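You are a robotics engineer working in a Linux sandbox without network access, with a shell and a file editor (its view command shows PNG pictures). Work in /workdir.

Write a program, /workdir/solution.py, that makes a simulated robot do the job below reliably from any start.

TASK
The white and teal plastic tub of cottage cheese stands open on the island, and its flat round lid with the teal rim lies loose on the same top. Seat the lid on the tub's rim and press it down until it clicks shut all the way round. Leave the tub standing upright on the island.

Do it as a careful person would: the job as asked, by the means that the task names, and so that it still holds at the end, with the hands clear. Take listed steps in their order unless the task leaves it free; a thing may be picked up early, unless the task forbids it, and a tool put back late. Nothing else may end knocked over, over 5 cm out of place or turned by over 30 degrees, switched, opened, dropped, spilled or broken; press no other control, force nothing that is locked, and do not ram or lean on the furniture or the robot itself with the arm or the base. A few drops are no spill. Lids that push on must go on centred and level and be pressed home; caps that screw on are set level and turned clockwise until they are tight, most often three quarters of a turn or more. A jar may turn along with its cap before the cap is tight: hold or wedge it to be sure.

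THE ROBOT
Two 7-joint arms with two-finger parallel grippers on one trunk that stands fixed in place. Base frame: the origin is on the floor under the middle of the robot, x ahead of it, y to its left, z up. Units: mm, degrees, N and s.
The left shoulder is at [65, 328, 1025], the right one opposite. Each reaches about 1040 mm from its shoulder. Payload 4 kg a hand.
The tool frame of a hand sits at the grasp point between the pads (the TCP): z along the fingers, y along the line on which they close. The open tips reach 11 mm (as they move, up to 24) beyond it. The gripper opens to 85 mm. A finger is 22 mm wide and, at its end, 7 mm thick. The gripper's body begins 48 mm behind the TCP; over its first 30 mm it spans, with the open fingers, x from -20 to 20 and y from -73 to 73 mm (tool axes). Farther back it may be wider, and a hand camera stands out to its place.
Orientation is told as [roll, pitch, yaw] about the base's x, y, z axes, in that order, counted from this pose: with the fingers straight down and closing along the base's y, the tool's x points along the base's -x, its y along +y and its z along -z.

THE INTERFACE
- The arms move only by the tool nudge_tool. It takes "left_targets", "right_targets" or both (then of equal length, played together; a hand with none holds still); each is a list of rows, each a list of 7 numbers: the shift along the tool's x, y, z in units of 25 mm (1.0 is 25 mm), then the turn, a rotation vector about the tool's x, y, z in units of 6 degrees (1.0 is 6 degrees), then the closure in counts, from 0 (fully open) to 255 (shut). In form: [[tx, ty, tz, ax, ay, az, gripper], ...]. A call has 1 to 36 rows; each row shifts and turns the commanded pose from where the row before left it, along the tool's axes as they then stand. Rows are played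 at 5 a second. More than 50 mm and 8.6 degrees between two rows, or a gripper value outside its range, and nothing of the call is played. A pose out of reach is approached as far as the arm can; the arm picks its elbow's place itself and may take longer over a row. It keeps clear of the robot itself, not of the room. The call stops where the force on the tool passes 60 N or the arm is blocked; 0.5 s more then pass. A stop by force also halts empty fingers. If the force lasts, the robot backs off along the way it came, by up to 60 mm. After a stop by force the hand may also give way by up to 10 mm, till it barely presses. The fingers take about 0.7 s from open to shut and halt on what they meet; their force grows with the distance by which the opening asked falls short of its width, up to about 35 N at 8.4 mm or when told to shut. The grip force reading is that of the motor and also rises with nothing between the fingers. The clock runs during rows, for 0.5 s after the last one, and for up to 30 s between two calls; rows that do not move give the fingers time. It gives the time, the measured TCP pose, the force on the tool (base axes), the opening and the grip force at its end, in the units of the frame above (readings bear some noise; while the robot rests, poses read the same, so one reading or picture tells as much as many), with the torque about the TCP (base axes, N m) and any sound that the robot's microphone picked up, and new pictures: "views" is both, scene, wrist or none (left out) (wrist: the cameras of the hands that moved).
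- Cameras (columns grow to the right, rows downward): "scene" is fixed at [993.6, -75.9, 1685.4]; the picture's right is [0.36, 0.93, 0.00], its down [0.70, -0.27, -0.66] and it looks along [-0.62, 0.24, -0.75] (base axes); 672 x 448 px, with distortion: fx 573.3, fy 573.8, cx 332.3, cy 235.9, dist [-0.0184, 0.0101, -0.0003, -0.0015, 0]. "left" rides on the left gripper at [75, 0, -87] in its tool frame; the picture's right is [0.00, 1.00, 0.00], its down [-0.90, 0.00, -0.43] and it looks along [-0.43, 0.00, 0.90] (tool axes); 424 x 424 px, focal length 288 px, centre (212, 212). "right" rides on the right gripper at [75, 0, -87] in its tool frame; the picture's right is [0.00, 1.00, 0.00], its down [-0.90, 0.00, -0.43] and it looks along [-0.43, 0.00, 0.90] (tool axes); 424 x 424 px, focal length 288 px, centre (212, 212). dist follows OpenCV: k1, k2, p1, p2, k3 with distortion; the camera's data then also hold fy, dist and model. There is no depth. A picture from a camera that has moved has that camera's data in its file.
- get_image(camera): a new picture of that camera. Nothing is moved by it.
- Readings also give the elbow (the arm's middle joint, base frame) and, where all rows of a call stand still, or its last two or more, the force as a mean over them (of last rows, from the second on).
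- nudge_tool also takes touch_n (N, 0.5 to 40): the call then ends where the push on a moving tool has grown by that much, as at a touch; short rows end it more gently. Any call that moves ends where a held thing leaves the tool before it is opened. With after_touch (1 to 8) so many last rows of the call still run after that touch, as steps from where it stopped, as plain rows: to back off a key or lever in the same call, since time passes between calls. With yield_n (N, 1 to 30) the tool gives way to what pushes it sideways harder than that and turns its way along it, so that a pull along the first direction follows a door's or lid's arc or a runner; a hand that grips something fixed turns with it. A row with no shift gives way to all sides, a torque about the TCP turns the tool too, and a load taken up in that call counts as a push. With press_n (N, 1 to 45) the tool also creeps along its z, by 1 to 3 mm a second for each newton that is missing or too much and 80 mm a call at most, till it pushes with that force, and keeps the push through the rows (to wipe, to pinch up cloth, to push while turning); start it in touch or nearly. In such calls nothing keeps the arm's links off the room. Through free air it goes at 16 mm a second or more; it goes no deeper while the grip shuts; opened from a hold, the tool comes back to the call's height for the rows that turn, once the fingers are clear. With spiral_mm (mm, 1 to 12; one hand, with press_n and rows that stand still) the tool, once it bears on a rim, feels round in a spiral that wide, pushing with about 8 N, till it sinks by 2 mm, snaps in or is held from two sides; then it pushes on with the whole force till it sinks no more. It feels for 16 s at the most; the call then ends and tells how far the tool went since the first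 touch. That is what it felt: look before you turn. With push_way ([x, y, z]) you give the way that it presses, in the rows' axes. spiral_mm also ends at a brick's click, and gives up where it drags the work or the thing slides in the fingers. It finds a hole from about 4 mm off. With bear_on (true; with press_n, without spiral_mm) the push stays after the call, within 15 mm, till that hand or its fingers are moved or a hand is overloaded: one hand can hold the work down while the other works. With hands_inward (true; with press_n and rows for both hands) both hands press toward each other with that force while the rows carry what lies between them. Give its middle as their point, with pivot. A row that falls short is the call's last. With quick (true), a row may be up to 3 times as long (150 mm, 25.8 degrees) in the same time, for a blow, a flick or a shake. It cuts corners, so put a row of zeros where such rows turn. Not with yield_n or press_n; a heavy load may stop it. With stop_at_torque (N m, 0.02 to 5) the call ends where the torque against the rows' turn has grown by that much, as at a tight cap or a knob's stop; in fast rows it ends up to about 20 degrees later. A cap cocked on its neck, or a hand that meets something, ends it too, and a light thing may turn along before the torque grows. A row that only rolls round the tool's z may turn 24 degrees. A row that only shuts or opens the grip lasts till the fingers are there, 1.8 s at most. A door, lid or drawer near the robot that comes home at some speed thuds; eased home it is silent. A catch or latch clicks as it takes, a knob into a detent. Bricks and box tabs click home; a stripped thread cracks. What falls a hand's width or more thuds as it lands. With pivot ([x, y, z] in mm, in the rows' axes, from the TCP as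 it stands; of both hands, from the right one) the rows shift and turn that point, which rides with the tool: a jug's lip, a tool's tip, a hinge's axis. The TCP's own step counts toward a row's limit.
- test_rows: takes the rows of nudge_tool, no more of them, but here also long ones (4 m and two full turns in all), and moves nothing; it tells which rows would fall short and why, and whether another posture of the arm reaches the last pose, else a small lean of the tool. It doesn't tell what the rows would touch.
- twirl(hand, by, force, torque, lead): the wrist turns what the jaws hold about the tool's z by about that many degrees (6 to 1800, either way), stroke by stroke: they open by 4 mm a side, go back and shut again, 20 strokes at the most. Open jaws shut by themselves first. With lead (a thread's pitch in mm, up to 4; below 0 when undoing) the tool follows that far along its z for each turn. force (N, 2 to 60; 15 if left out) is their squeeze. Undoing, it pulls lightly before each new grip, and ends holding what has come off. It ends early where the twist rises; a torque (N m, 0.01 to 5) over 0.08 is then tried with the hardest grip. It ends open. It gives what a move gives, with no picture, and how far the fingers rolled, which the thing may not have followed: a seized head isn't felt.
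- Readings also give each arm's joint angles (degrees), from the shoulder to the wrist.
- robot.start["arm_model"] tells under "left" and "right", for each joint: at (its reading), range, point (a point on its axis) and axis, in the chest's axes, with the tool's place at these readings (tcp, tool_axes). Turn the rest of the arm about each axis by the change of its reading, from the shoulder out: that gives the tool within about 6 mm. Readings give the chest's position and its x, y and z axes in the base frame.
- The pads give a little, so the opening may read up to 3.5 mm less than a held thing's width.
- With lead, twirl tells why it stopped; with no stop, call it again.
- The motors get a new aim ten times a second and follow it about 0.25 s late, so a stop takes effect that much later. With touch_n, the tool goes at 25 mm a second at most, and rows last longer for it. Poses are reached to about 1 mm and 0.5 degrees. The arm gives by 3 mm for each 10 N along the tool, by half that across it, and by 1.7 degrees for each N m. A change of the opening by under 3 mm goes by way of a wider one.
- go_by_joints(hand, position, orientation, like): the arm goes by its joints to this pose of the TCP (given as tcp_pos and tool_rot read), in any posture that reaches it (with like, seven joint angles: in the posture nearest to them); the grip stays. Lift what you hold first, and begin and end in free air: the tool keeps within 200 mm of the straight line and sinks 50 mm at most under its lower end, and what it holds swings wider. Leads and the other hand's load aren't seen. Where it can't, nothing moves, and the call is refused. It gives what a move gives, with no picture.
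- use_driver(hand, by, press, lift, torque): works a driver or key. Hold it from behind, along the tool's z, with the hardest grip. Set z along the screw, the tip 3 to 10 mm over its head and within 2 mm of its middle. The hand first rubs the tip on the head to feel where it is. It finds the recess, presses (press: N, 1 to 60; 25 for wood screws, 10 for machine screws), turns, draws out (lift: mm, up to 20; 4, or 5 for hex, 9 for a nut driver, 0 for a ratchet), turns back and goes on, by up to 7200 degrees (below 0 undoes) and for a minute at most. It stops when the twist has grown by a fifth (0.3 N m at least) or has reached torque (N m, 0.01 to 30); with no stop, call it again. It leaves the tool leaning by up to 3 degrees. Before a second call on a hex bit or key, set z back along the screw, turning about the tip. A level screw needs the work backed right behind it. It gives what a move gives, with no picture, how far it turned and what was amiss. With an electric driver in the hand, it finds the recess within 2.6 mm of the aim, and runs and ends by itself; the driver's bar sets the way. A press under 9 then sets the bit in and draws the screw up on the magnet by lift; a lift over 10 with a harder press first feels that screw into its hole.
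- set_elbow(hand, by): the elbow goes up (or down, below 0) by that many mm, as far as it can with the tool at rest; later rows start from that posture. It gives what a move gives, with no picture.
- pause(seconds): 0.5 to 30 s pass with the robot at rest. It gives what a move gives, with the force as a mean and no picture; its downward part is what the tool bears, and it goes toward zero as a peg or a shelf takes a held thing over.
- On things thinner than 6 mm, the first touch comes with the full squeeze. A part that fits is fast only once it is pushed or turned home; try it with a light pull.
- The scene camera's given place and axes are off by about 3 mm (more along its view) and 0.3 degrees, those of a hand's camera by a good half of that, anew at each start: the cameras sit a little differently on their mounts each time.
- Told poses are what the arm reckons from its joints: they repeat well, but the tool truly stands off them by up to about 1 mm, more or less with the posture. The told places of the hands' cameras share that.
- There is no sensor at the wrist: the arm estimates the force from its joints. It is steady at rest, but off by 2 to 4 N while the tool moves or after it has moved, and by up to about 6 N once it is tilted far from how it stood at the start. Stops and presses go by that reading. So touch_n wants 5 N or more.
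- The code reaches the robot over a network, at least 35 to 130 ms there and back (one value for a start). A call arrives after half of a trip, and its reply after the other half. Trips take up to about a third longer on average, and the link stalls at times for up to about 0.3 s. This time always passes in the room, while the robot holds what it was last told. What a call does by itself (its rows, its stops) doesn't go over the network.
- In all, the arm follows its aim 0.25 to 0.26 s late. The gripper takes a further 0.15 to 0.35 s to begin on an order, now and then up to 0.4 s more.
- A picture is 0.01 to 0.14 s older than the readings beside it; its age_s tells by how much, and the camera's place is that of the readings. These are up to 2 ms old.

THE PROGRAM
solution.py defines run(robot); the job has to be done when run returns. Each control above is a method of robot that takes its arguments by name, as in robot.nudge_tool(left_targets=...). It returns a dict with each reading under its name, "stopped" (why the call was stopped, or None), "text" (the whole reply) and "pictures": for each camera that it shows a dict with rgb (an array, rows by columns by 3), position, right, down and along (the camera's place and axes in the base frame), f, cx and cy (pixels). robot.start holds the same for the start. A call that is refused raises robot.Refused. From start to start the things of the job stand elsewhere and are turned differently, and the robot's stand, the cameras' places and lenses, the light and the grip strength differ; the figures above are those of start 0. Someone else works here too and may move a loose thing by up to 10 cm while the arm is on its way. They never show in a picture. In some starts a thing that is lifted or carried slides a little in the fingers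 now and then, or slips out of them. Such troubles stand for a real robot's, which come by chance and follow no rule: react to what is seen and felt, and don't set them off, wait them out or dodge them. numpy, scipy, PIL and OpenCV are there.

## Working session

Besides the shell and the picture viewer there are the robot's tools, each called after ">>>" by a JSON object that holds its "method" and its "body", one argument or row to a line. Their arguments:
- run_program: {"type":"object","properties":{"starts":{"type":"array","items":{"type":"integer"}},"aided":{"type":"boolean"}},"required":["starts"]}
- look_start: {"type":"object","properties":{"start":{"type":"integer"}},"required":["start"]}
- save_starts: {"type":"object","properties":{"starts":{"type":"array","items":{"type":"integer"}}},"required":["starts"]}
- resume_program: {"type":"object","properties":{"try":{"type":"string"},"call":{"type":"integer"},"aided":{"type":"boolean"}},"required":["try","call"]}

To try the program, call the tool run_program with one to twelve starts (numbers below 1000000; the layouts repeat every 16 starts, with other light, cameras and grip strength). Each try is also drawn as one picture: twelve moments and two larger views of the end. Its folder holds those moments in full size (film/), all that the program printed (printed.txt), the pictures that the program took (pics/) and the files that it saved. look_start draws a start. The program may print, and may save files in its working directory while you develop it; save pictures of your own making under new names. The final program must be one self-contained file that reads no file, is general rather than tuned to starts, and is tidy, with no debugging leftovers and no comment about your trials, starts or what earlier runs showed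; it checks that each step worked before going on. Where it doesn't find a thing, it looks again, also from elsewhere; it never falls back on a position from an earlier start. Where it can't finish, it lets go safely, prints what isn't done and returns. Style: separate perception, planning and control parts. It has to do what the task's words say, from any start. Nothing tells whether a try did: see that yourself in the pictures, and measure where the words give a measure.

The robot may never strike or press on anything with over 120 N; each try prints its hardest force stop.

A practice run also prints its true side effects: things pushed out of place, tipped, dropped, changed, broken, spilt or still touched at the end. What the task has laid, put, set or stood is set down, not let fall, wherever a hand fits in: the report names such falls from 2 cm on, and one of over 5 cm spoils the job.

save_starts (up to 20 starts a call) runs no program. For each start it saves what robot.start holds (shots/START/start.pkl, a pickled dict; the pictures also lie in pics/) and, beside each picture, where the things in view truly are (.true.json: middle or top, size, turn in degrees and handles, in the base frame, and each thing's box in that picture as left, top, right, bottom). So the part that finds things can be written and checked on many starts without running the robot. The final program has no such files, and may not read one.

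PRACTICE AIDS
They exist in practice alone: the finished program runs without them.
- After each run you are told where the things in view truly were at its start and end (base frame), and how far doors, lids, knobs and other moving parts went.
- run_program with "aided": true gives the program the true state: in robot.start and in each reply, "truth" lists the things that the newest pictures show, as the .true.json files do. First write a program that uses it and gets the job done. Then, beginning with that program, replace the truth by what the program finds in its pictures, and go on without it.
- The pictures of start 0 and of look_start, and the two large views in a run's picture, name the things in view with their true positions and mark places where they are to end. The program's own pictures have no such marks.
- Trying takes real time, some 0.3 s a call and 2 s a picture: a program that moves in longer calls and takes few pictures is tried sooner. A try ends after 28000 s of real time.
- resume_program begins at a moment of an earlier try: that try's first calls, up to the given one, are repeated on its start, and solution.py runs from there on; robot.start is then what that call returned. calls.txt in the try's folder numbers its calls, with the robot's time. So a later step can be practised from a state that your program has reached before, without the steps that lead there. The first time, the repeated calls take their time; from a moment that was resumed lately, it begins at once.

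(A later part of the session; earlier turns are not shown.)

```bash
cd /workdir && sed -n 421,900p src/d_ctrl.py; cat dev/mk.sh dev/trace dev/resume.py; ls dev runs | head -150
```

```text
        if not face_up:
            self.turn_over(arm)

    def check_held(self, arm):
        if not arm.holds_lid:
            raise Setback("the lid has slipped out of the fingers")

    def turn_over(self, arm):
        """Roll the held lid face up, through the middle of the wrist's range."""
        quarter = Rotation.from_euler("z", -np.copysign(90, arm.wrist_roll), degrees=True)
        for _ in range(2):
            arm.move(arm.aim.position, arm.aim.axes @ quarter.as_matrix())
        self.check_held(arm)

    def droop(self, arm):
        """How far the held lid droops in the fingers."""
        self.check_held(arm)
        droop = fit_droop(arm.view(), arm.pose)
        if droop is None:
            raise Setback("the held lid cannot be seen")
        return droop

    def hook_pose(self, arm, droop):
        return plan_hook(arm.model, self.rim, np.sign(arm.aim.axes[2, 1]), droop)

    def bring_to_tub(self, arm):
        """Carry the lid up to the tub, and make sure that the tub is still there."""
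        for _ in range(3):
            hook = self.hook_pose(arm, self.droop(arm))
            back = level(arm.aim.position - hook.position)
            if length(back) < 60:
                back = -level(hook.axes[:, 2])
            beside = hook.position + 115 * back / length(back)
            arm.move(at_height(beside, self.table + CARRY_HEIGHT), hook.axes, step=25.0)
            self.check_held(arm)
            rim = fit_tub(self.look(self.watcher, self.rim, 250), self.rim)
            if rim is not None:
                self.rim = rim
                return
            arm.move(at_height(self.picked_at.position + 70 * self.picked_at.axes[:, 2],
                               self.table + CARRY_HEIGHT + 20), step=25.0)
            self.locate_tub(self.watcher)
        raise Setback("the tub does not stay in place")

    def hook_error(self, arm, droop):
        """From the held lid to its hooked place, as the other hand sees it."""
        middle, normal = pinched_lid(arm.pose, droop)
        to_label = (LID_HEIGHT / 2 - LABEL_DEPTH) * normal
        view = self.watcher.view()
        label = fit_label(view, middle + to_label, 11.0, normal)
        if label is None:
            seen = find_lid(view)
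            label = seen and fit_label(view, view.slide_to_height(seen.top, middle[2]), 6.0, normal)
        if label is None:
            raise Setback("the held lid cannot be seen")
        return hooked_middle(self.rim, normal) + to_label - label.centre

    def line_up(self, arm):
        """Hold the lid just above its hooked place. Gives the way down, if it held steady."""
        droop = self.droop(arm)
        hook = self.hook_pose(arm, droop)
        arm.move(hook.position + 30 * UP, hook.axes, step=15.0)
        for tries in range(6):
            if abs(self.droop(arm) - droop) > 3:
                arm.move(at_height(arm.aim.position, self.table + CARRY_HEIGHT + 10), step=10.0)
                return None
            error = self.hook_error(arm, droop)
            if abs(error[2] + 10) < 3 and length(level(error)) < 1.0 + 0.3 * tries:
                return error
            arm.move_exactly(arm.pose.position + error + 10 * UP, step=4.0)
        raise Setback("the lid would not line up with the tub")

    def hook_on(self, arm):
        """Set the lid's far skirt over the rim, loosen the fingers and slide them out."""
        way_down = next((way for way in (self.line_up(arm) for _ in range(4)) if way is not None),
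                        None)
        if way_down is None:
            raise Setback("the lid keeps shifting in the fingers")
        arm.move_exactly(arm.pose.position + way_down, step=2.0)
        self.check_held(arm)
        arm.grip(LOOSE)
        out = -arm.aim.axes[:, 2]
        out[2] = max(out[2], 0.16)
        arm.move_by((PINCH_DEPTH + 15) * out, step=2.0)
        arm.move_by(45 * out, step=15.0)
        self.rise(arm, self.table + CARRY_HEIGHT)

    def lid_on_tub(self):
        """The middle of the lid's top, seen from where the rim was seen."""
        view = self.look(self.watcher, self.rim, 250)
        lid = self.lid_in(view)
        if lid is None or not self.is_on_tub(lid) or not lid.face_up:
            raise Setback("the lid does not lie on the tub")
        if length(level(lid.top - self.rim)) > 12 and not rim_shows(view, self.rim, lid.top):
            self.rim = at_height(lid.top, self.rim[2])
        return lid.top

    def reach_over(self, top):
        """Hold the shut fingertips over the lid on the tub."""
        arm = self.watcher
        axes = plan_fingertip(arm.model, [top + UP * 50, *points_round(top)])
        arm.grip(SHUT)
        arm.move(top - fingertip_offset(axes) + 25 * UP, axes, step=20.0)
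        seen = self.lid_in(arm.view())
        if seen is not None and length(seen.top - top) > 15:
            raise Setback("the tub is no longer where it was")

    def press_at(self, point):
        """Press on the lid with a force that only grows, so that it goes right home."""
        arm = self.watcher
        arm.move(point - fingertip_offset(arm.aim.axes) + 10 * UP, step=15.0)
        arm.try_move(arm.aim.position - 12.5 * UP, step=2.5)
        arm.bear_down(PRESS_FORCE)
        if abs(arm.fingertip[2] - point[2]) > 9:
            raise Setback("the fingertips did not meet the lid on the tub")

    def shift_on_rim(self, shift):
        """Slide a lid that lies well off the middle most of the way there."""
        arm = self.watcher
        if not arm.touch_down(45.0):
            raise Setback("the fingertips did not meet the lid on the tub")
        arm.bear_down(SHIFT_FORCE)
        arm.bear_down(SHIFT_FORCE, shift * (1 - 4 / length(shift)))
        arm.lift_off(SHIFT_FORCE, 30.0)

    def slide_into_seat(self, shift):
        """Work a lid that rides on the rim over to the middle, without letting up."""
        arm, way = self.watcher, shift / length(shift)
        arm.bear_down(SEAT_FORCE)
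        start = arm.pose.position
        for _ in range(int(length(shift) / 2) + 5):
            arm.bear_down(SEAT_FORCE, 2 * way)
            if self.link.clicked or (arm.pose.position - start) @ way > length(shift):
                break
        arm.bear_down(PRESS_FORCE)

    def press_shut(self):
        """Press the lid's middle, and slide it into its seat, until it clicks."""
        arm = self.watcher
        for tries in range(5):
            top = self.lid_on_tub()
            shift = level(self.rim - top)
            self.reach_over(top)
            if length(shift) > 12:
                self.shift_on_rim(shift)
                continue
            self.press_at(top)
            if not self.link.clicked and length(shift) > 0.8:
                self.slide_into_seat(shift)
            if not self.link.clicked and tries > 0:
                arm.bear_down(PRESS_FORCE, spiral_mm=6)
            if not self.link.clicked:
                arm.bear_down(HARD_PRESS_FORCE)
            arm.lift_off(PRESS_FORCE, 30.0)
            if self.link.clicked:
                return
        raise Setback("the lid did not click")

    def press_round(self):
        """Press the lid all the way round, and feel that it is level."""
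        arm = self.watcher
        top = self.lid_on_tub()
        self.reach_over(top)
        heights = []
        for point in points_round(top):
            self.press_at(point)
            heights.append(arm.fingertip[2])
            arm.lift_off(PRESS_FORCE, 12.0)
        arm.move_by(30 * UP)
        if np.ptp(heights) > 2.0:
            raise Setback("the lid is not down all the way round")

    # The whole job.

    def carrier(self):
        return next((arm for arm in self.arms if arm.holds_lid), None)

    def attempt(self):
        """Do what is left of the job, from whatever state things are in."""
        arm = self.carrier()
        if arm is None:
            lid = self.locate_lid()
            if self.watcher is None or not self.is_on_tub(lid):
                pinch, arm = self.choose_pinch(lid)
                self.park(self.other(arm))
                middle, face_up = self.slide_to_edge(arm, lid, pinch)
                self.pick_up(arm, middle, face_up, pinch.axes)
            else:
                self.park(self.other(self.watcher))
        if arm is not None:
            self.bring_to_tub(arm)
            self.hook_on(arm)
        if not self.link.clicked:
            self.press_shut()
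        self.press_round()
        self.lid_on_tub()

    def withdraw(self):
        """Take both hands up and away from whatever they were at."""
        for arm in self.arms:
            if not arm.points_down and not arm.holds_lid:
                arm.grip(AJAR)
                arm.try_move(arm.aim.position - 55 * arm.aim.axes[:, 2], step=10.0)
            if self.table is not None:
                self.rise(arm, self.table + CARRY_HEIGHT + 30)

    def put_back(self, arm):
        """Lay the held lid down where it was picked up."""
        position, axes = self.picked_at
        axes = sideways_axes(heading_of(axes[:, 2]), 0, np.sign(arm.aim.axes[2, 1]))
        arm.move(at_height(position + 30 * axes[:, 2], self.table + CARRY_HEIGHT), axes)
        arm.move(position + 8 * axes[:, 2] + 20 * UP, step=15.0)
        arm.try_move(position + 8 * axes[:, 2], step=4.0)
        arm.grip(AJAR)


def run(robot):
    job = Job(robot)
    for _ in range(ATTEMPTS):
        try:
            job.attempt()
            print("The lid is shut all round and the tub stands on the island.")
            return
        except Setback as setback:
            print(f"Setback: {setback}.")
        with suppress(Setback):
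            job.withdraw()
    with suppress(Setback):
        if job.carrier() is not None:
            job.put_back(job.carrier())
            job.withdraw()
    if job.link.clicked:
        print("Not done: the lid clicked, but could not be confirmed shut all round.")
    else:
        print("Not done: the lid is not shut on the tub.")
#!/bin/bash
# mk.sh [trace names] [extra file]
cd /workdir; cat src/a_head.py src/b_perc.py src/c_plan.py src/d_ctrl.py > solution.py
if [ -n "$1" ]; then echo "_TRACE='$1'.split()" >> solution.py; cat dev/dbg.py >> solution.py; fi
if [ -n "$2" ]; then cat $2 >> solution.py; fi
python3 -m py_compile solution.py
locate_lid choose_pinch slide_to_edge locate_tub pick_up droop hook_error hook_on lid_on_tub press_shut

_MODEL={'left': {'at': [107.28, -12.4, 62.91, 74.83, 11.75, 110.46, 139.1], 'range': [[-175.0, 175.0], [-126.0, 126.0], [-175.0, 175.0], [2.0, 145.0], [-175.0, 175.0], [-117.0, 117.0], [-175.0, 175.0]], 'point': [[60.0, 330.0, -128.4], [65.1, 328.4, 0.0], [84.6, 369.7, 205.5], [93.6, 408.4, 412.2], [237.1, 276.5, 486.3], [312.2, 211.6, 523.4], [312.1, 211.3, 355.9]], 'axis': [[0.0, 0.0, -1.0], [0.9549, -0.2971, 0.0], [0.0638, 0.2051, 0.9767], [0.6931, 0.695, -0.1912], [0.7097, -0.6115, 0.35], [0.6529, 0.7574, -0.0005], [0.0001, -0.0007, -1.0]], 'slides': [False, False, False, False, False, False, False], 'tcp': [312.1, 211.2, 213.9], 'tool_axes': [[-1.0, -0.0023, -0.0001], [-0.0023, 1.0, -0.0007], [0.0001, -0.0007, -1.0]]}, 'right': {'at': [40.57, 14.82, -1.55, 67.9, 0.45, 97.22, 138.02], 'range': [[-175.0, 175.0], [-126.0, 126.0], [-175.0, 175.0], [2.0, 145.0], [-175.0, 175.0], [-117.0, 117.0], [-175.0, 175.0]], 'point': [[60.0, -330.0, -128.4], [63.5, -334.1, 0.0], [108.5, -303.9, 203.4], [145.1, -264.2, 406.8], [294.4, -121.1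, 433.3], [372.4, -50.6, 446.7], [372.5, -50.5, 279.3]], 'axis': [[0.0, 0.0, 1.0], [-0.6504, 0.7596, 0.0], [-0.1943, -0.1663, -0.9667], [-0.67, 0.7423, 0.0069], [-0.7369, -0.664, -0.1269], [-0.6693, 0.743, -0.0008], [-0.0014, -0.0001, 1.0]], 'slides': [False, False, False, False, False, False, False], 'tcp': [372.7, -50.4, 137.2], 'tool_axes': [[-1.0, -0.0005, -0.0014], [-0.0005, 1.0, 0.0001], [0.0014, 0.0001, -1.0]]}}
def resumed(robot,closures=(0,0),rim=None):
    job=Job.__new__(Job)
    robot.start.setdefault("arm_model",_MODEL)
    robot.start.setdefault("chest position",[0,-0.3,1025.])
    job.link=Link(robot)
    if "left_tcp_pos" not in robot.start or "right_tcp_pos" not in robot.start: job.link.call("pause",seconds=0.5)
    job.arms=[Arm(job.link,s) for s in("right","left")]
    for a,c in zip(job.arms,closures): a.closure=c
    job.hand_views=[];job.start_height=1160;job.overhead={a:a.pose.axes[2,2]<-0.3 for a in job.arms}
    job.table=914.;job.table_felt=True;job.rim=None if rim is None else np.array(rim,float);job.picked_at=None;job.watcher=job.arms[1];job.survey=[]
    return job
dev:
data.py
dbg.py
e1.py
e10.py
e2.py
e3.py
e4.py
e5.py
e6.py
e7.py
e8.py
e9.py
geo.py
lib.py
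logall.py
m0.png
m1.png
m2.png
m3.png
mk.sh
mont.py
resume.py
show.py
t1.py
t2.py
t3.py
t4.py
t5.py
trace
v.png
x1.py
x10.py
x11.py
x12.py
x13.py
x2.py
x3.py
x4.py
x5.py
x6.py
x7.py
x8.py
x9.py

runs:
002_start0
003_start0
004_start0
005_start0
006_start0
007_start0
008_start0
009_start0
010_start8
011_start0
011_start8
012_start1
012_start10
012_start11
012_start13
012_start14
012_start2
012_start3
012_start4
012_start5
012_start6
012_start7
012_start9
013_start0
014_start0
014_start8
015_start0
016_start0
017_start0
018_start0
019_start0
020_start0
021_start0
022_start0
023_start0
024_start0
025_start0
026_start0
027_start0
027_start1
027_start2
027_start8
028_start8
029_start0
030_start0
031_start3
031_start4
031_start5
031_start6
031_start7
031_start9
032_start4
033_start10
033_start11
033_start12
033_start13
033_start14
033_start15
033_start4
033_start8
```

```bash
cd /workdir && cat dev/dbg.py dev/logall.py; cat runs/033_start4/printed.txt; ls runs/033_start4; cat dev/x13.py; cat dev/show.py
```

```text
# ---- dev only ----
np.set_printoptions(precision=1, suppress=True, linewidth=200)
_last={}
_call0=Link.call
def _watch(self,control,**a):
    r=_call0(self,control,**a)
    for q in r.get('truth',[]):
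        if q['name'] in('lid','dairy tub'):
            c=np.array(q['centre']);o=_last.get(q['name'])
            if o is not None and q['name']!='lid' and length(c-o['centre'])>6: print('   >> TUB MOVED',o['centre'],c,self.readings['t'])
            _last[q['name']]=q
    if r.get('heard'): print('   heard',r['heard'],r['t'],{k:v for k,v in a.items() if k in('press_n','touch_n','spiral_mm')})
    st=r.get('stopped')
    if st and 'as much as was asked' not in st: print('   stop',r['t'],st[:130])
    for k in r:
        if 'out of reach' in k: print('   reach',r['t'],k[:5],str(r[k])[:120])
    return r
Link.call=_watch
def _truth(job):
    return ' '.join(f"{k[-3:]}{[int(v) for v in q['centre']]}t{q['tilt']}" for k,q in sorted(_last.items()))
def _wrap(name):
    f=getattr(Job,name)
    def g(self,*a,**k):
        try: r=f(self,*a,**k)
        except Setback as e:
            print('!!',self.link.readings['t'],name,e,_truth(self));raise
        o=r
        if name=='choose_pinch': o=(r[1].side,round(r[0].cost),r[0].spot.round().tolist(),round(heading_of(r[0].axes[:,2])),int(r[0].axes[2,1]))
        if name=='locate_lid': o=(r.top,r.face_up)
        if name=='lid_on_tub': o=r-self.rim
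        if name=='press_at': o=(round(self.watcher.fingertip[2],1),self.watcher._reading('wrist_force'))
        if name=='drag' and r: o=round(r,1)
        if name in('locate_tub','bring_to_tub'): o=self.rim
        if name=='hook_on': o=self.other(self.watcher)._reading('joint angles').round()
        print(f"{self.link.readings['t']:.0f}",name,o,_truth(self));return r
    setattr(Job,name,g)
for _n in _TRACE: _wrap(_n)
_call=Link.call
def _logged(self,control,**a):
    r=_call(self,control,**a)
    T={q['name']:q for q in self.readings.get('truth',[])}
    q=T.get('lid');t=T.get('dairy tub')
    s='left' if 'left_targets' in a or a.get('hand')=='left' or a.get('camera')=='left' else 'right'
    print(f"{self.readings['t']:.1f}",control[:5],s[0],{k:v for k,v in a.items() if k in('press_n','touch_n','spiral_mm')},self.readings[s+'_tcp_pos'],self.readings[s+'_wrist_force'],'HEARD '+str(r['heard']) if r.get('heard') else '',q and (q['centre'],q['tilt'],q['foot_top_z']),t and (t['centre'][:2],t['tilt']),(r.get('stopped') or '')[28:60])
    return r
Link.call=_logged
18 locate_lid (array([ 678.8, -166.4,  922.3]), True) tub[774, 223, 969]t0 lid[679, -169, 919]t0
18 choose_pinch ('right', 65, [633.0, -213.0, 918.0], 46, 1) tub[774, 223, 969]t0 lid[679, -169, 919]t0
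59 slide_to_edge (array([ 632.9, -213. ,  917.8]), True) tub[774, 223, 969]t0 lid[633, -216, 919]t0
77 locate_tub [ 775.1  223.8 1022.3] tub[774, 223, 969]t0 lid[633, -216, 919]t0
87 pick_up None tub[774, 223, 969]t0 lid[703, -145, 1081]t2
87 droop 1 tub[774, 223, 969]t0 lid[703, -145, 1081]t2
91 droop 0 tub[774, 223, 969]t0 lid[756, 110, 1064]t12
94 droop 1 tub[774, 223, 969]t0 lid[778, 223, 1059]t14
94 hook_error [ -0.5   2.3 -26.9] tub[774, 223, 969]t0 lid[777, 223, 1060]t14
96 droop 1 tub[774, 223, 969]t0 lid[777, 226, 1043]t14
96 hook_error [ -0.5  -0.2 -10.4] tub[774, 223, 969]t0 lid[777, 226, 1043]t14
107 hook_on [ 35.  39.  -3.  99.  -0. -36.  92.] tub[774, 223, 969]t0 lid[777, 225, 1026]t4
108 lid_on_tub [2.5 1.4 4.5] tub[774, 223, 969]t0 lid[777, 225, 1026]t4
   heard snap 123.6 {'press_n': 12.0}
128 press_shut None tub[774, 223, 969]t0 lid[774, 223, 1022]t0
132 lid_on_tub [ 0.5 -0.   4.5] tub[774, 223, 969]t0 lid[774, 223, 1022]t0
167 lid_on_tub [ 0.7 -0.3  4.5] tub[774, 223, 969]t0 lid[774, 223, 1022]t0
The lid is shut all round and the tub stands on the island.
calls.txt
film
film.png
pics
printed.txt
solution.py
def run(robot):
    job=resumed(robot,(AJAR,OPEN),[775.1,223.5,1022.3]);arm,helper=job.arms
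    axes=sideways_axes(heading_of(arm.aim.axes[:,2]),0,1)
    def rep(): arm.view();print('     gap',arm.gap,job.link.readings['right_grip_force'],job.link.readings['right_tool_rot'])
    rep()
    arm.grip(SHUT);rep()
    arm.move_by(15 * UP + 5 * axes[:, 2], step=6.0);rep()
    arm.move_by(55 * UP + 35 * axes[:, 2], step=15.0);rep()
    arm.move(at_height(arm.aim.position, 914 + CARRY_HEIGHT), step=25.0);rep()
    for k in range(3):
        job.link.call('pause',seconds=2);rep()
import sys,glob,cv2,numpy as np
# show.py out cols scale files...
out,cols,sc=sys.argv[1],int(sys.argv[2]),float(sys.argv[3])
ims=[]
for f in sys.argv[4:]:
    im=cv2.imread(f);im=cv2.resize(im,None,fx=sc,fy=sc,interpolation=cv2.INTER_CUBIC if sc>1 else cv2.INTER_AREA)
    cv2.putText(im,'/'.join(f.split('/')[-3:][::2]),(4,14),0,.45,(0,255,255),1);ims.append(im)
H=max(i.shape[0] for i in ims);W=max(i.shape[1] for i in ims)
ims=[np.pad(i,((0,H-i.shape[0]),(0,W-i.shape[1]),(0,0))) for i in ims]
while len(ims)%cols: ims.append(ims[0]*0)
cv2.imwrite(out,np.vstack([np.hstack(ims[i:i+cols]) for i in range(0,len(ims),cols)]))
```

>>> {"method": "run_program", "body": {
  "starts": [16,17,18,19,20,21,22,23,24,25,26,27],
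  "aided": true
}}

```text
start 16: the program ran to its end; ended at 162 s after 95 calls; force stops 0; side effects: none; picture: runs/034_start16/film.png
truly, at the start (base frame, mm): dairy tub middle [709.0, 247.0, 969.0], turned 84.0 degrees; lid middle [643.0, -64.0, 919.0], turned -45.0 degrees
truly, at the end (base frame, mm): dairy tub middle [709.0, 248.0, 969.0], turned 84.0 degrees; lid middle [709.0, 248.0, 1022.0], turned -49.0 degrees
truly, parts that move: island cupboard right door turns from 0 (shut) to 95 (open) degrees: 0 at the start, 0 to 0 on the way, 0 at the end
17 locate_lid (array([640.2, -61.6, 921.8]), True) tub[709, 247, 969]t0 lid[643, -64, 919]t0
17 choose_pinch ('right', 77, [622.0, -136.0, 917.0], 45, 1) tub[709, 247, 969]t0 lid[643, -64, 919]t0
58 slide_to_edge (array([ 623.5, -135.7,  918.2]), True) tub[709, 247, 969]t0 lid[627, -138, 919]t0
75 locate_tub [ 710.2  249.2 1022.7] tub[709, 247, 969]t0 lid[627, -138, 919]t0
86 pick_up None tub[709, 247, 969]t0 lid[698, -67, 1082]t2
86 droop 1 tub[709, 247, 969]t0 lid[698, -68, 1082]t2
90 droop 2 tub[709, 247, 969]t0 lid[708, 135, 1066]t12
93 droop 2 tub[709, 247, 969]t0 lid[713, 249, 1064]t11
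93 hook_error [ -2.6   1.4 -30.3] tub[709, 247, 969]t0 lid[713, 249, 1064]t11
95 droop 2 tub[709, 247, 969]t0 lid[711, 250, 1044]t12
95 hook_error [ -0.4  -0.4 -10.4] tub[709, 247, 969]t0 lid[711, 250, 1044]t12
105 hook_on [ 37.  37.  -6. 108.   0. -44.  94.] tub[709, 248, 969]t0 lid[709, 247, 1023]t0
106 lid_on_tub [ 0.2 -0.3  4.5] tub[709, 248, 969]t0 lid[709, 247, 1023]t0
   heard snap 115.2 {'press_n': 24.0}
117 press_shut None tub[709, 248, 969]t0 lid[709, 248, 1022]t0
121 lid_on_tub [ 0.4 -0.   4.5] tub[709, 248, 969]t0 lid[709, 248, 1022]t0
161 lid_on_tub [ 0.6 -0.   4.5] tub[709, 248, 969]t0 lid[709, 248, 1022]t0
The lid is shut all round and the tub stands on the island.

start 17: the program ran to its end; ended at 152 s after 95 calls; force stops 0; side effects: none; picture: runs/034_start17/film.png
truly, at the start (base frame, mm): dairy tub middle [498.0, 257.0, 969.0], turned -131.0 degrees; lid middle [679.0, -99.0, 919.0], turned -45.0 degrees
truly, at the end (base frame, mm): dairy tub middle [498.0, 257.0, 969.0], turned -131.0 degrees; lid middle [498.0, 257.0, 1022.0], turned -38.0 degrees
truly, parts that move: island cupboard right door turns from 0 (shut) to 95 (open) degrees: 0 at the start, 0 to 0 on the way, 0 at the end
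18 locate_lid (array([676.7, -99.6, 922.4]), True) tub[498, 257, 969]t0 lid[679, -99, 919]t0
18 choose_pinch ('right', 65, [631.0, -146.0, 918.0], 45, 1) tub[498, 257, 969]t0 lid[679, -99, 919]t0
58 slide_to_edge (array([ 631.3, -145.6,  917.9]), True) tub[498, 257, 969]t0 lid[633, -145, 919]t0
74 locate_tub [ 498.3  257.3 1022.4] tub[498, 257, 969]t0 lid[633, -145, 919]t0
84 pick_up None tub[498, 257, 969]t0 lid[704, -75, 1082]t1
84 droop -1 tub[498, 257, 969]t0 lid[704, -75, 1083]t1
88 droop 2 tub[498, 257, 969]t0 lid[560, 161, 1066]t14
91 droop 1 tub[498, 257, 969]t0 lid[503, 260, 1066]t11
91 hook_error [ -3.7   0.2 -31.7] tub[498, 257, 969]t0 lid[503, 260, 1066]t11
93 droop 1 tub[498, 257, 969]t0 lid[499, 260, 1044]t11
93 hook_error [  0.2  -0.1 -10.3] tub[498, 257, 969]t0 lid[499, 260, 1044]t11
103 hook_on [ 43.  27. -14. 133.  -3. -60.  97.] tub[498, 257, 969]t0 lid[498, 258, 1023]t0
103 lid_on_tub [0.5 0.3 4.5] tub[498, 257, 969]t0 lid[498, 258, 1023]t0
   heard snap 112.1 {'press_n': 24.0}
114 press_shut None tub[498, 257, 969]t0 lid[498, 257, 1022]t0
118 lid_on_tub [ 0.5 -0.1  4.5] tub[498, 257, 969]t0 lid[498, 257, 1022]t0
152 lid_on_tub [ 1.  -0.2  4.5] tub[498, 257, 969]t0 lid[498, 257, 1022]t0
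The lid is shut all round and the tub stands on the island.

start 18: the program ran to its end; ended at 138 s after 87 calls; force stops 0; side effects: none; picture: runs/034_start18/film.png
truly, at the start (base frame, mm): dairy tub middle [479.0, 175.0, 969.0], turned 15.0 degrees; lid middle [643.0, -64.0, 919.0], turned -45.0 degrees
truly, at the end (base frame, mm): dairy tub middle [479.0, 174.0, 969.0], turned 15.0 degrees; lid middle [479.0, 174.0, 1022.0], turned -20.0 degrees
truly, parts that move: island cupboard right door turns from 0 (shut) to 95 (open) degrees: 0 at the start, 0 to 0 on the way, 0 at the end
18 locate_lid (array([642.9, -62.9, 925.6]), True) tub[479, 175, 969]t0 lid[643, -64, 919]t0
18 choose_pinch ('right', 78, [624.0, -139.0, 921.0], 45, 1) tub[479, 175, 969]t0 lid[643, -64, 919]t0
41 slide_to_edge (array([ 628.3, -131.3,  918.4]), True) tub[479, 175, 969]t0 lid[629, -132, 919]t0
57 locate_tub [ 481.8  176.8 1022.9] tub[479, 175, 969]t0 lid[629, -132, 919]t0
67 pick_up None tub[479, 175, 969]t0 lid[699, -62, 1082]t1
67 droop 1 tub[479, 175, 969]t0 lid[699, -62, 1082]t1
71 droop 2 tub[479, 175, 969]t0 lid[559, 92, 1068]t12
73 droop 1 tub[479, 175, 969]t0 lid[483, 179, 1066]t11
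73 hook_error [ -4.1  -0.4 -31. ] tub[479, 175, 969]t0 lid[484, 178, 1065]t11
75 droop 2 tub[479, 175, 969]t0 lid[480, 179, 1045]t11
75 hook_error [ -0.3  -0.7 -10.7] tub[479, 175, 969]t0 lid[480, 179, 1045]t11
87 hook_on [  7.  27. -16. 134.  55. -63.  78.] tub[479, 175, 969]t0 lid[479, 176, 1026]t4
88 lid_on_tub [0.3 1.2 4.5] tub[479, 175, 969]t0 lid[479, 176, 1026]t4
   heard snap 97.2 {'press_n': 24.0}
99 press_shut None tub[479, 175, 969]t0 lid[479, 175, 1022]t0
103 lid_on_tub [ 0.4 -0.4  4.5] tub[479, 175, 969]t0 lid[479, 175, 1022]t0
138 lid_on_tub [ 0.6 -0.7  4.5] tub[479, 174, 969]t0 lid[479, 174, 1022]t0
The lid is shut all round and the tub stands on the island.

start 19: the program ran to its end; ended at 152 s after 97 calls; force stops 0; side effects: none; picture: runs/034_start19/film.png
truly, at the start (base frame, mm): dairy tub middle [545.0, 59.0, 969.0], turned -99.0 degrees; lid middle [679.0, -99.0, 919.0], turned -45.0 degrees
truly, at the end (base frame, mm): dairy tub middle [545.0, 59.0, 969.0], turned -99.0 degrees; lid middle [545.0, 59.0, 1022.0], turned -25.0 degrees
truly, parts that move: island cupboard right door turns from 0 (shut) to 95 (open) degrees: 0 at the start, 0 to 0 on the way, 0 at the end
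18 locate_lid (array([ 678.5, -100.1,  920.3]), True) tub[545, 59, 969]t0 lid[679, -99, 919]t0
18 choose_pinch ('right', 66, [632.0, -147.0, 916.0], 46, 1) tub[545, 59, 969]t0 lid[679, -99, 919]t0
57 slide_to_edge (array([ 632.1, -147.6,  917.3]), True) tub[545, 59, 969]t0 lid[632, -146, 919]t0
74 locate_tub [ 544.7   59.7 1021.8] tub[545, 59, 969]t0 lid[632, -146, 919]t0
84 pick_up None tub[545, 59, 969]t0 lid[703, -75, 1080]t1
84 droop 1 tub[545, 59, 969]t0 lid[703, -75, 1080]t1
86 droop 1 tub[545, 59, 969]t0 lid[631, -14, 1065]t12
89 droop 0 tub[545, 59, 969]t0 lid[547, 64, 1062]t12
89 hook_error [ -0.6  -1.9 -29.3] tub[545, 59, 969]t0 lid[547, 64, 1061]t12
92 droop 1 tub[545, 59, 969]t0 lid[546, 63, 1042]t12
92 hook_error [ 0.2 -0.6 -9.8] tub[545, 59, 969]t0 lid[546, 63, 1042]t12
101 hook_on [-10.  26. -12. 132.  70. -66.  71.] tub[545, 59, 969]t0 lid[545, 61, 1026]t4
102 lid_on_tub [-0.   1.2  4.5] tub[545, 59, 969]t0 lid[545, 61, 1026]t4
   heard snap 111.8 {'press_n': 24.0}
114 press_shut None tub[545, 59, 969]t0 lid[545, 59, 1022]t0
118 lid_on_tub [ 0.4 -0.3  4.5] tub[545, 59, 969]t0 lid[545, 59, 1022]t0
152 lid_on_tub [ 0.2 -0.6  4.5] tub[545, 59, 969]t0 lid[545, 59, 1022]t0
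The lid is shut all round and the tub stands on the island.

start 20: the program ran to its end; ended at 166 s after 104 calls; force stops 0; side effects: none; picture: runs/034_start20/film.png
truly, at the start (base frame, mm): dairy tub middle [774.0, 223.0, 969.0], turned -83.0 degrees; lid middle [679.0, -170.0, 919.0], turned -45.0 degrees
truly, at the end (base frame, mm): dairy tub middle [775.0, 223.0, 969.0], turned -83.0 degrees; lid middle [775.0, 223.0, 1022.0], turned -51.0 degrees; large paddle board middle [1008.0, 556.0, 922.0], turned -99.0 degrees
truly, parts that move: island cupboard right door turns from 0 (shut) to 95 (open) degrees: 0 at the start, 0 to 0 on the way, 0 at the end
18 locate_lid (array([ 677.7, -169.1,  924.7]), True) tub[774, 223, 969]t0 lid[679, -170, 919]t0
18 choose_pinch ('right', 64, [632.0, -215.0, 920.0], 45, 1) tub[774, 223, 969]t0 lid[679, -170, 919]t0
58 slide_to_edge (array([ 631.3, -216.1,  918.1]), True) tub[774, 223, 969]t0 lid[632, -217, 919]t0
75 locate_tub [ 773.6  224.3 1022.6] tub[774, 223, 969]t0 lid[632, -217, 919]t0
86 pick_up None tub[774, 223, 969]t0 lid[701, -146, 1082]t2
86 droop 2 tub[774, 223, 969]t0 lid[701, -146, 1082]t2
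90 droop 2 tub[774, 223, 969]t0 lid[753, 113, 1067]t11
92 droop 3 tub[774, 223, 969]t0 lid[774, 227, 1064]t12
92 hook_error [  2.4  -2.3 -31. ] tub[774, 223, 969]t0 lid[774, 227, 1064]t12
96 droop 3 tub[774, 223, 969]t0 lid[777, 225, 1043]t12
96 hook_error [ -0.8  -0.1 -10.3] tub[774, 223, 969]t0 lid[777, 225, 1043]t12
106 hook_on [ 34.  40.  -6. 100.  -0. -41.  94.] tub[775, 223, 969]t0 lid[777, 224, 1026]t4
106 lid_on_tub [2.6 1.6 4.5] tub[775, 223, 969]t0 lid[777, 224, 1026]t4
   heard snap 123.8 {'press_n': 12.0}
128 press_shut None tub[774, 223, 969]t0 lid[774, 223, 1022]t0
132 lid_on_tub [ 0.1 -0.2  4.5] tub[774, 223, 969]t0 lid[774, 223, 1022]t0
166 lid_on_tub [ 0.4 -0.2  4.5] tub[775, 223, 969]t0 lid[775, 223, 1022]t0
The lid is shut all round and the tub stands on the island.

start 21: the program ran to its end; ended at 137 s after 86 calls; force stops 0; side effects: none; picture: runs/034_start21/film.png
truly, at the start (base frame, mm): dairy tub middle [637.0, 131.0, 969.0], turned -118.0 degrees; lid middle [714.0, -134.0, 919.0], turned -45.0 degrees
truly, at the end (base frame, mm): dairy tub middle [637.0, 131.0, 969.0], turned -118.0 degrees; lid middle [637.0, 131.0, 1022.0], turned -52.0 degrees
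truly, parts that move: island cupboard right door turns from 0 (shut) to 95 (open) degrees: 0 at the start, 0 to 0 on the way, 0 at the end
18 locate_lid (array([ 714.8, -135.2,  924.1]), True) tub[637, 131, 969]t0 lid[714, -134, 919]t0
18 choose_pinch ('right', 66, [668.0, -182.0, 919.0], 45, 1) tub[637, 131, 969]t0 lid[714, -134, 919]t0
40 slide_to_edge (array([ 674.1, -177.1,  918.3]), True) tub[637, 131, 969]t0 lid[674, -176, 919]t0
56 locate_tub [ 637.2  130.  1022.8] tub[637, 131, 969]t0 lid[674, -176, 919]t0
67 pick_up None tub[637, 131, 969]t0 lid[744, -105, 1083]t1
67 droop 0 tub[637, 131, 969]t0 lid[744, -105, 1083]t1
70 droop 0 tub[637, 131, 969]t0 lid[685, 29, 1067]t12
72 droop 0 tub[637, 131, 969]t0 lid[639, 135, 1063]t12
72 hook_error [  0.5  -1.9 -30.9] tub[637, 131, 969]t0 lid[639, 135, 1063]t12
75 droop 0 tub[637, 131, 969]t0 lid[640, 133, 1042]t12
75 hook_error [ -0.1   0.3 -10.3] tub[637, 131, 969]t0 lid[640, 133, 1042]t12
86 hook_on [ 32.  25.  -7. 130.  -0. -54.  93.] tub[637, 131, 969]t0 lid[639, 132, 1026]t4
86 lid_on_tub [1.9 0.6 4.5] tub[637, 131, 969]t0 lid[639, 132, 1026]t4
   heard snap 93.7 {}
98 press_shut None tub[637, 131, 969]t0 lid[637, 131, 1022]t0
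102 lid_on_tub [ 0.4 -0.1  4.5] tub[637, 131, 969]t0 lid[637, 131, 1022]t0
137 lid_on_tub [ 0.3 -0.3  4.5] tub[637, 131, 969]t0 lid[637, 131, 1022]t0
The lid is shut all round and the tub stands on the island.

start 22: the program ran to its end; ended at 160 s after 100 calls; force stops 0; side effects: none; picture: runs/034_start22/film.png
truly, at the start (base frame, mm): dairy tub middle [544.0, 95.0, 969.0], turned -35.0 degrees; lid middle [679.0, -170.0, 919.0], turned -45.0 degrees
truly, at the end (base frame, mm): dairy tub middle [545.0, 94.0, 969.0], turned -35.0 degrees; lid middle [545.0, 94.0, 1022.0], turned -27.0 degrees
truly, parts that move: island cupboard right door turns from 0 (shut) to 95 (open) degrees: 0 at the start, 0 to 0 on the way, 0 at the end
18 locate_lid (array([ 678.8, -171.8,  922.2]), True) tub[544, 95, 969]t0 lid[679, -170, 919]t0
18 choose_pinch ('right', 66, [633.0, -218.0, 917.0], 45, 1) tub[544, 95, 969]t0 lid[679, -170, 919]t0
41 slide_to_edge (array([ 636.9, -214.2,  918.2]), True) tub[544, 95, 969]t0 lid[637, -212, 919]t0
59 locate_tub [ 544.    92.7 1022.7] tub[544, 95, 969]t0 lid[637, -212, 919]t0
70 pick_up None tub[544, 95, 969]t0 lid[702, -148, 1062]t27
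70 droop 25 tub[544, 95, 969]t0 lid[703, -148, 1062]t27
73 droop 23 tub[544, 95, 969]t0 lid[606, -3, 1063]t22
76 droop 24 tub[544, 95, 969]t0 lid[545, 94, 1067]t22
76 hook_error [  1.2   5.8 -34.3] tub[544, 95, 969]t0 lid[545, 94, 1067]t22
78 droop 13 tub[544, 95, 969]t0 lid[546, 101, 1043]t21
80 droop 24 tub[544, 95, 969]t0 lid[547, 100, 1073]t21
81 droop 24 tub[544, 95, 969]t0 lid[545, 95, 1069]t21
81 hook_error [  1.3   5.3 -34.2] tub[544, 95, 969]t0 lid[545, 95, 1069]t21
84 droop 24 tub[544, 95, 969]t0 lid[546, 100, 1045]t21
84 hook_error [ 0.5  0.7 -9.8] tub[544, 95, 969]t0 lid[546, 100, 1045]t21
95 hook_on [ -8.  42. -18. 132.  62. -81.  89.] tub[544, 95, 969]t0 lid[546, 99, 1026]t6
96 lid_on_tub [1.6 4.2 4.5] tub[544, 95, 969]t0 lid[546, 99, 1026]t6
   heard snap 115.2 {'press_n': 12.0}
119 press_shut None tub[545, 94, 969]t0 lid[545, 94, 1022]t0
123 lid_on_tub [ 0.6 -0.6  4.5] tub[545, 94, 969]t0 lid[545, 94, 1022]t0
159 lid_on_tub [ 0.9 -0.9  4.5] tub[545, 94, 969]t0 lid[545, 94, 1022]t0
The lid is shut all round and the tub stands on the island.

start 23: the program ran to its end; ended at 136 s after 90 calls; force stops 0; side effects: none; picture: runs/034_start23/film.png
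truly, at the start (base frame, mm): dairy tub middle [737.0, 262.0, 969.0], turned -162.0 degrees
truly, at the end (base frame, mm): dairy tub middle [737.0, 262.0, 969.0], turned -162.0 degrees; lid middle [737.0, 262.0, 1022.0], turned -49.0 degrees
truly, parts that move: island cupboard right door turns from 0 (shut) to 95 (open) degrees: 0 at the start, 0 to 0 on the way, 0 at the end
18 locate_lid (array([ 712.7, -133.1,  924.5]), True) tub[737, 262, 969]t0 lid[714, -134, 919]t0
18 choose_pinch ('right', 66, [666.0, -180.0, 920.0], 45, 1) tub[737, 262, 969]t0 lid[714, -134, 919]t0
39 slide_to_edge (array([ 671.6, -174.9,  917.6]), True) tub[737, 262, 969]t0 lid[673, -175, 919]t0
57 locate_tub [ 737.1  261.7 1022.1] tub[737, 262, 969]t0 lid[673, -175, 919]t0
67 pick_up None tub[737, 262, 969]t0 lid[742, -105, 1082]t2
67 droop 2 tub[737, 262, 969]t0 lid[742, -105, 1082]t2
71 droop -1 tub[737, 262, 969]t0 lid[739, 147, 1069]t11
73 droop -1 tub[737, 262, 969]t0 lid[739, 262, 1064]t14
73 hook_error [  0.8   2.1 -33.5] tub[737, 262, 969]t0 lid[738, 262, 1064]t14
78 droop 2 tub[737, 262, 969]t0 lid[739, 265, 1040]t14
78 hook_error [ 0.1 -0.6 -9.7] tub[737, 262, 969]t0 lid[739, 265, 1040]t14
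88 hook_on [ 40.  38.  -1. 100.   1. -35.  90.] tub[737, 262, 969]t0 lid[737, 262, 1023]t0
89 lid_on_tub [0.4 0.  4.5] tub[737, 262, 969]t0 lid[737, 262, 1023]t0
   heard snap 97.5 {'press_n': 24.0}
99 press_shut None tub[737, 262, 969]t0 lid[737, 262, 1022]t0
103 lid_on_tub [ 0.5 -0.1  4.5] tub[737, 262, 969]t0 lid[737, 262, 1022]t0
136 lid_on_tub [0.8 0.  4.5] tub[737, 262, 969]t0 lid[737, 262, 1022]t0
The lid is shut all round and the tub stands on the island.

start 24: the program ran to its end; ended at 207 s after 119 calls; force stops 0; side effects: none; picture: runs/034_start24/film.png
truly, at the start (base frame, mm): dairy tub middle [701.0, -67.0, 969.0], turned 176.0 degrees; lid middle [410.0, 50.0, 919.0], turned -90.0 degrees
truly, at the end (base frame, mm): dairy tub middle [701.0, -67.0, 969.0], turned 176.0 degrees; lid middle [701.0, -67.0, 1022.0], turned -142.0 degrees
17 locate_lid (array([410. ,  49.4, 924.1]), True) tub[701, -67, 969]t0 lid[410, 50, 919]t0
17 choose_pinch ('right', 392, [451.0, -233.0, 919.0], 75, 1) tub[701, -67, 969]t0 lid[410, 50, 919]t0
109 slide_to_edge (array([ 451.8, -236.9,  917.9]), True) tub[701, -67, 969]t0 lid[453, -236, 919]t0
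128 locate_tub [ 701.1  -67.9 1022.5] tub[701, -67, 969]t0 lid[453, -236, 919]t0
138 pick_up None tub[701, -67, 969]t0 lid[479, -139, 1081]t1
138 droop -1 tub[701, -67, 969]t0 lid[479, -139, 1081]t1
142 droop -1 tub[701, -67, 969]t0 lid[605, -122, 1064]t13
145 droop -2 tub[701, -67, 969]t0 lid[707, -67, 1061]t13
145 hook_error [ -2.2   1.6 -29.9] tub[701, -67, 969]t0 lid[707, -67, 1061]t13
148 droop 0 tub[701, -67, 969]t0 lid[705, -65, 1041]t14
148 hook_error [ -0.7  -0.2 -10.1] tub[701, -67, 969]t0 lid[705, -65, 1041]t14
157 hook_on [  9.  21.  -6. 137.  15. -56.  87.] tub[701, -67, 969]t0 lid[701, -67, 1023]t0
157 lid_on_tub [-0.9 -0.1  4.5] tub[701, -67, 969]t0 lid[701, -67, 1023]t0
   heard snap 166.7 {'press_n': 24.0}
168 press_shut None tub[701, -67, 969]t0 lid[701, -67, 1022]t0
172 lid_on_tub [-0.5  0.1  4.5] tub[701, -67, 969]t0 lid[701, -67, 1022]t0
207 lid_on_tub [-0.5 -0.   4.5] tub[701, -67, 969]t0 lid[701, -67, 1022]t0
The lid is shut all round and the tub stands on the island.

start 25: the program ran to its end; ended at 167 s after 103 calls; force stops 0; side effects: none; picture: runs/034_start25/film.png
truly, at the start (base frame, mm): dairy tub middle [778.0, -21.0, 969.0], turned 123.0 degrees; lid middle [679.0, -99.0, 919.0], turned -45.0 degrees
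truly, at the end (base frame, mm): dairy tub middle [778.0, -21.0, 969.0], turned 123.0 degrees; lid middle [778.0, -21.0, 1022.0], turned -66.0 degrees
truly, parts that move: island cupboard right door turns from 0 (shut) to 95 (open) degrees: 0 at the start, 0 to 0 on the way, 0 at the end
18 locate_lid (array([679.7, -98.9, 923.1]), True) tub[778, -21, 969]t0 lid[679, -99, 919]t0
18 choose_pinch ('right', 68, [631.0, -147.0, 918.0], 45, 1) tub[778, -21, 969]t0 lid[679, -99, 919]t0
58 slide_to_edge (array([ 632.2, -146.4,  918.4]), True) tub[778, -21, 969]t0 lid[631, -146, 919]t0
77 locate_tub [ 775.3  -20.4 1022.9] tub[778, -21, 969]t0 lid[631, -146, 919]t0
87 pick_up None tub[778, -21, 969]t0 lid[682, -97, 1082]t2
87 droop 1 tub[778, -21, 969]t0 lid[682, -97, 1082]t2
90 droop 2 tub[778, -21, 969]t0 lid[701, -105, 1066]t13
92 droop 4 tub[778, -21, 969]t0 lid[781, -17, 1060]t14
92 hook_error [  0.5  -2.5 -28.8] tub[778, -21, 969]t0 lid[781, -17, 1060]t14
96 droop 3 tub[778, -21, 969]t0 lid[781, -18, 1042]t14
96 hook_error [ -0.2  -1.1 -10.1] tub[778, -21, 969]t0 lid[781, -18, 1042]t14
106 hook_on [ 22.  29.  -1. 125.   2. -54.  90.] tub[778, -21, 969]t0 lid[781, -20, 1027]t5
107 lid_on_tub [3.4 0.7 4.5] tub[778, -21, 969]t0 lid[781, -20, 1027]t5
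   heard snap 125.7 {'press_n': 24.0}
128 press_shut None tub[778, -21, 969]t0 lid[778, -21, 1022]t0
131 lid_on_tub [ 0.2 -0.   4.5] tub[778, -21, 969]t0 lid[778, -21, 1022]t0
167 lid_on_tub [ 0.4 -0.4  4.5] tub[778, -21, 969]t0 lid[778, -21, 1022]t0
The lid is shut all round and the tub stands on the island.

start 26: the program ran to its end; ended at 144 s after 92 calls; force stops 0; side effects: none; picture: runs/034_start26/film.png
truly, at the start (base frame, mm): dairy tub middle [452.0, 398.0, 969.0], turned -171.0 degrees; lid middle [679.0, -99.0, 919.0], turned -45.0 degrees
truly, at the end (base frame, mm): dairy tub middle [452.0, 398.0, 969.0], turned -171.0 degrees; lid middle [452.0, 398.0, 1022.0], turned -29.0 degrees
truly, parts that move: island cupboard right door turns from 0 (shut) to 95 (open) degrees: 0 at the start, 0 to 0 on the way, 0 at the end
18 locate_lid (array([677.2, -98.4, 924.8]), True) tub[452, 398, 969]t0 lid[679, -99, 919]t0
18 choose_pinch ('right', 66, [632.0, -146.0, 920.0], 46, 1) tub[452, 398, 969]t0 lid[679, -99, 919]t0
40 slide_to_edge (array([ 634.5, -143.2,  918.2]), True) tub[452, 398, 969]t0 lid[636, -144, 919]t0
54 locate_tub [ 452.9  398.7 1022.7] tub[452, 398, 969]t0 lid[636, -144, 919]t0
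64 pick_up None tub[452, 398, 969]t0 lid[704, -71, 1081]t3
64 droop 3 tub[452, 398, 969]t0 lid[704, -71, 1081]t3
69 droop 3 tub[452, 398, 969]t0 lid[505, 298, 1066]t12
72 droop 3 tub[452, 398, 969]t0 lid[452, 400, 1062]t12
72 hook_error [  0.9   1.3 -28.4] tub[452, 398, 969]t0 lid[452, 400, 1062]t12
73 droop 3 tub[452, 398, 969]t0 lid[453, 402, 1043]t12
73 hook_error [  0.3  -0.  -10. ] tub[452, 398, 969]t0 lid[453, 401, 1043]t12
83 hook_on [ 50.  35. -15. 116.  -2. -51. 100.] tub[452, 398, 969]t0 lid[455, 406, 1026]t7
84 lid_on_tub [3.  7.7 4.5] tub[452, 398, 969]t0 lid[455, 406, 1026]t7
   heard snap 105.1 {'press_n': 24.0}
107 press_shut None tub[452, 398, 969]t0 lid[452, 398, 1022]t0
111 lid_on_tub [-0.3 -0.8  4.5] tub[452, 398, 969]t0 lid[452, 398, 1022]t0
144 lid_on_tub [-0.1 -0.7  4.5] tub[452, 398, 969]t0 lid[452, 398, 1022]t0
The lid is shut all round and the tub stands on the island.

start 27: the program ran to its end; ended at 150 s after 99 calls; force stops 0; side effects: none; picture: runs/034_start27/film.png
truly, at the start (base frame, mm): dairy tub middle [593.0, 104.0, 969.0], turned -79.0 degrees; lid middle [644.0, -134.0, 919.0], turned -45.0 degrees
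truly, at the end (base frame, mm): dairy tub middle [594.0, 104.0, 969.0], turned -79.0 degrees; lid middle [594.0, 104.0, 1022.0], turned -37.0 degrees
truly, parts that move: island cupboard right door turns from 0 (shut) to 95 (open) degrees: 0 at the start, 0 to 0 on the way, 0 at the end
18 locate_lid (array([ 643.4, -132.5,  919.1]), True) tub[593, 104, 969]t0 lid[644, -134, 919]t0
18 choose_pinch ('right', 68, [612.0, -193.0, 914.0], 45, 1) tub[593, 104, 969]t0 lid[644, -134, 919]t0
58 slide_to_edge (array([ 613.7, -191.8,  917.9]), True) tub[593, 104, 969]t0 lid[614, -194, 919]t0
74 locate_tub [ 593.6  102.  1022.4] tub[593, 104, 969]t0 lid[614, -194, 919]t0
84 pick_up None tub[593, 104, 969]t0 lid[683, -123, 1082]t2
84 droop 2 tub[593, 104, 969]t0 lid[683, -123, 1082]t2
87 droop 3 tub[593, 104, 969]t0 lid[634, -6, 1068]t11
89 droop 3 tub[593, 104, 969]t0 lid[595, 103, 1066]t10
89 hook_error [  0.    4.5 -32. ] tub[593, 104, 969]t0 lid[595, 102, 1066]t10
93 droop 2 tub[593, 104, 969]t0 lid[595, 107, 1043]t11
93 hook_error [ 0.4  0.6 -9.5] tub[593, 104, 969]t0 lid[595, 106, 1043]t11
102 hook_on [  4.  29. -16. 134.  40. -62.  84.] tub[593, 104, 969]t0 lid[593, 104, 1023]t0
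103 lid_on_tub [0.4 0.1 4.5] tub[593, 104, 969]t0 lid[593, 104, 1023]t0
   heard snap 111.7 {'press_n': 24.0}
113 press_shut None tub[593, 104, 969]t0 lid[593, 104, 1022]t0
117 lid_on_tub [ 0.2 -0.3  4.5] tub[593, 104, 969]t0 lid[593, 104, 1022]t0
150 lid_on_tub [ 0.5 -0.3  4.5] tub[594, 104, 969]t0 lid[594, 104, 1022]t0
The lid is shut all round and the tub stands on the island.
```

```bash
cd /workdir && sed -n 40,75p runs/034_start22/calls.txt | cut -c1-110; ls runs/034_start22/pics | grep png | tr '\n' ' '
```

```text
40 75.6 s nudge_tool
41 75.7 s get_image
42 76.0 s get_image
43 78.1 s nudge_tool
44 78.2 s get_image
45 79.8 s nudge_tool
46 80.0 s get_image
47 81.0 s nudge_tool
48 81.1 s get_image
49 81.4 s get_image
50 83.5 s nudge_tool
51 84.3 s nudge_tool
52 84.4 s get_image
53 84.8 s get_image
54 86.4 s nudge_tool
55 87.3 s nudge_tool
56 89.5 s nudge_tool
57 93.4 s nudge_tool
58 94.8 s nudge_tool
59 95.7 s nudge_tool
60 95.8 s get_image
61 98.9 s nudge_tool
62 100.5 s nudge_tool
63 100.7 s get_image
64 101.6 s nudge_tool
65 103.2 s nudge_tool
66 105.4 s nudge_tool
67 107.7 s nudge_tool
68 109.1 s nudge_tool
69 110.8 s nudge_tool
70 112.3 s nudge_tool
71 113.7 s nudge_tool
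72 115.2 s nudge_tool
73 117.4 s nudge_tool
74 119.3 s nudge_tool
75 120.6 s nudge_tool
000_left.png 000_right.png 000_scene.png 001_right.png 002_left.png 007_right.png 009_right.png 010_scene.png 012_right.png 017_right.png 027_right.png 035_left.png 036_right.png 044_right.png 048_left.png 049_right.png 051_right.png 052_left.png 055_right.png 057_right.png 059_right.png 060_left.png 064_right.png 065_left.png 074_left.png 078_left.png 095_left.png 099_left.png 122_left.png 
```

```bash
cd /workdir && P=runs/034_start22/pics; python3 dev/show.py dev/v.png 4 0.9 $P/048_left.png $P/052_left.png $P/065_left.png $P/074_left.png $P/049_right.png $P/055_right.png $P/064_right.png $P/044_right.png
```

```text
(no output)
```

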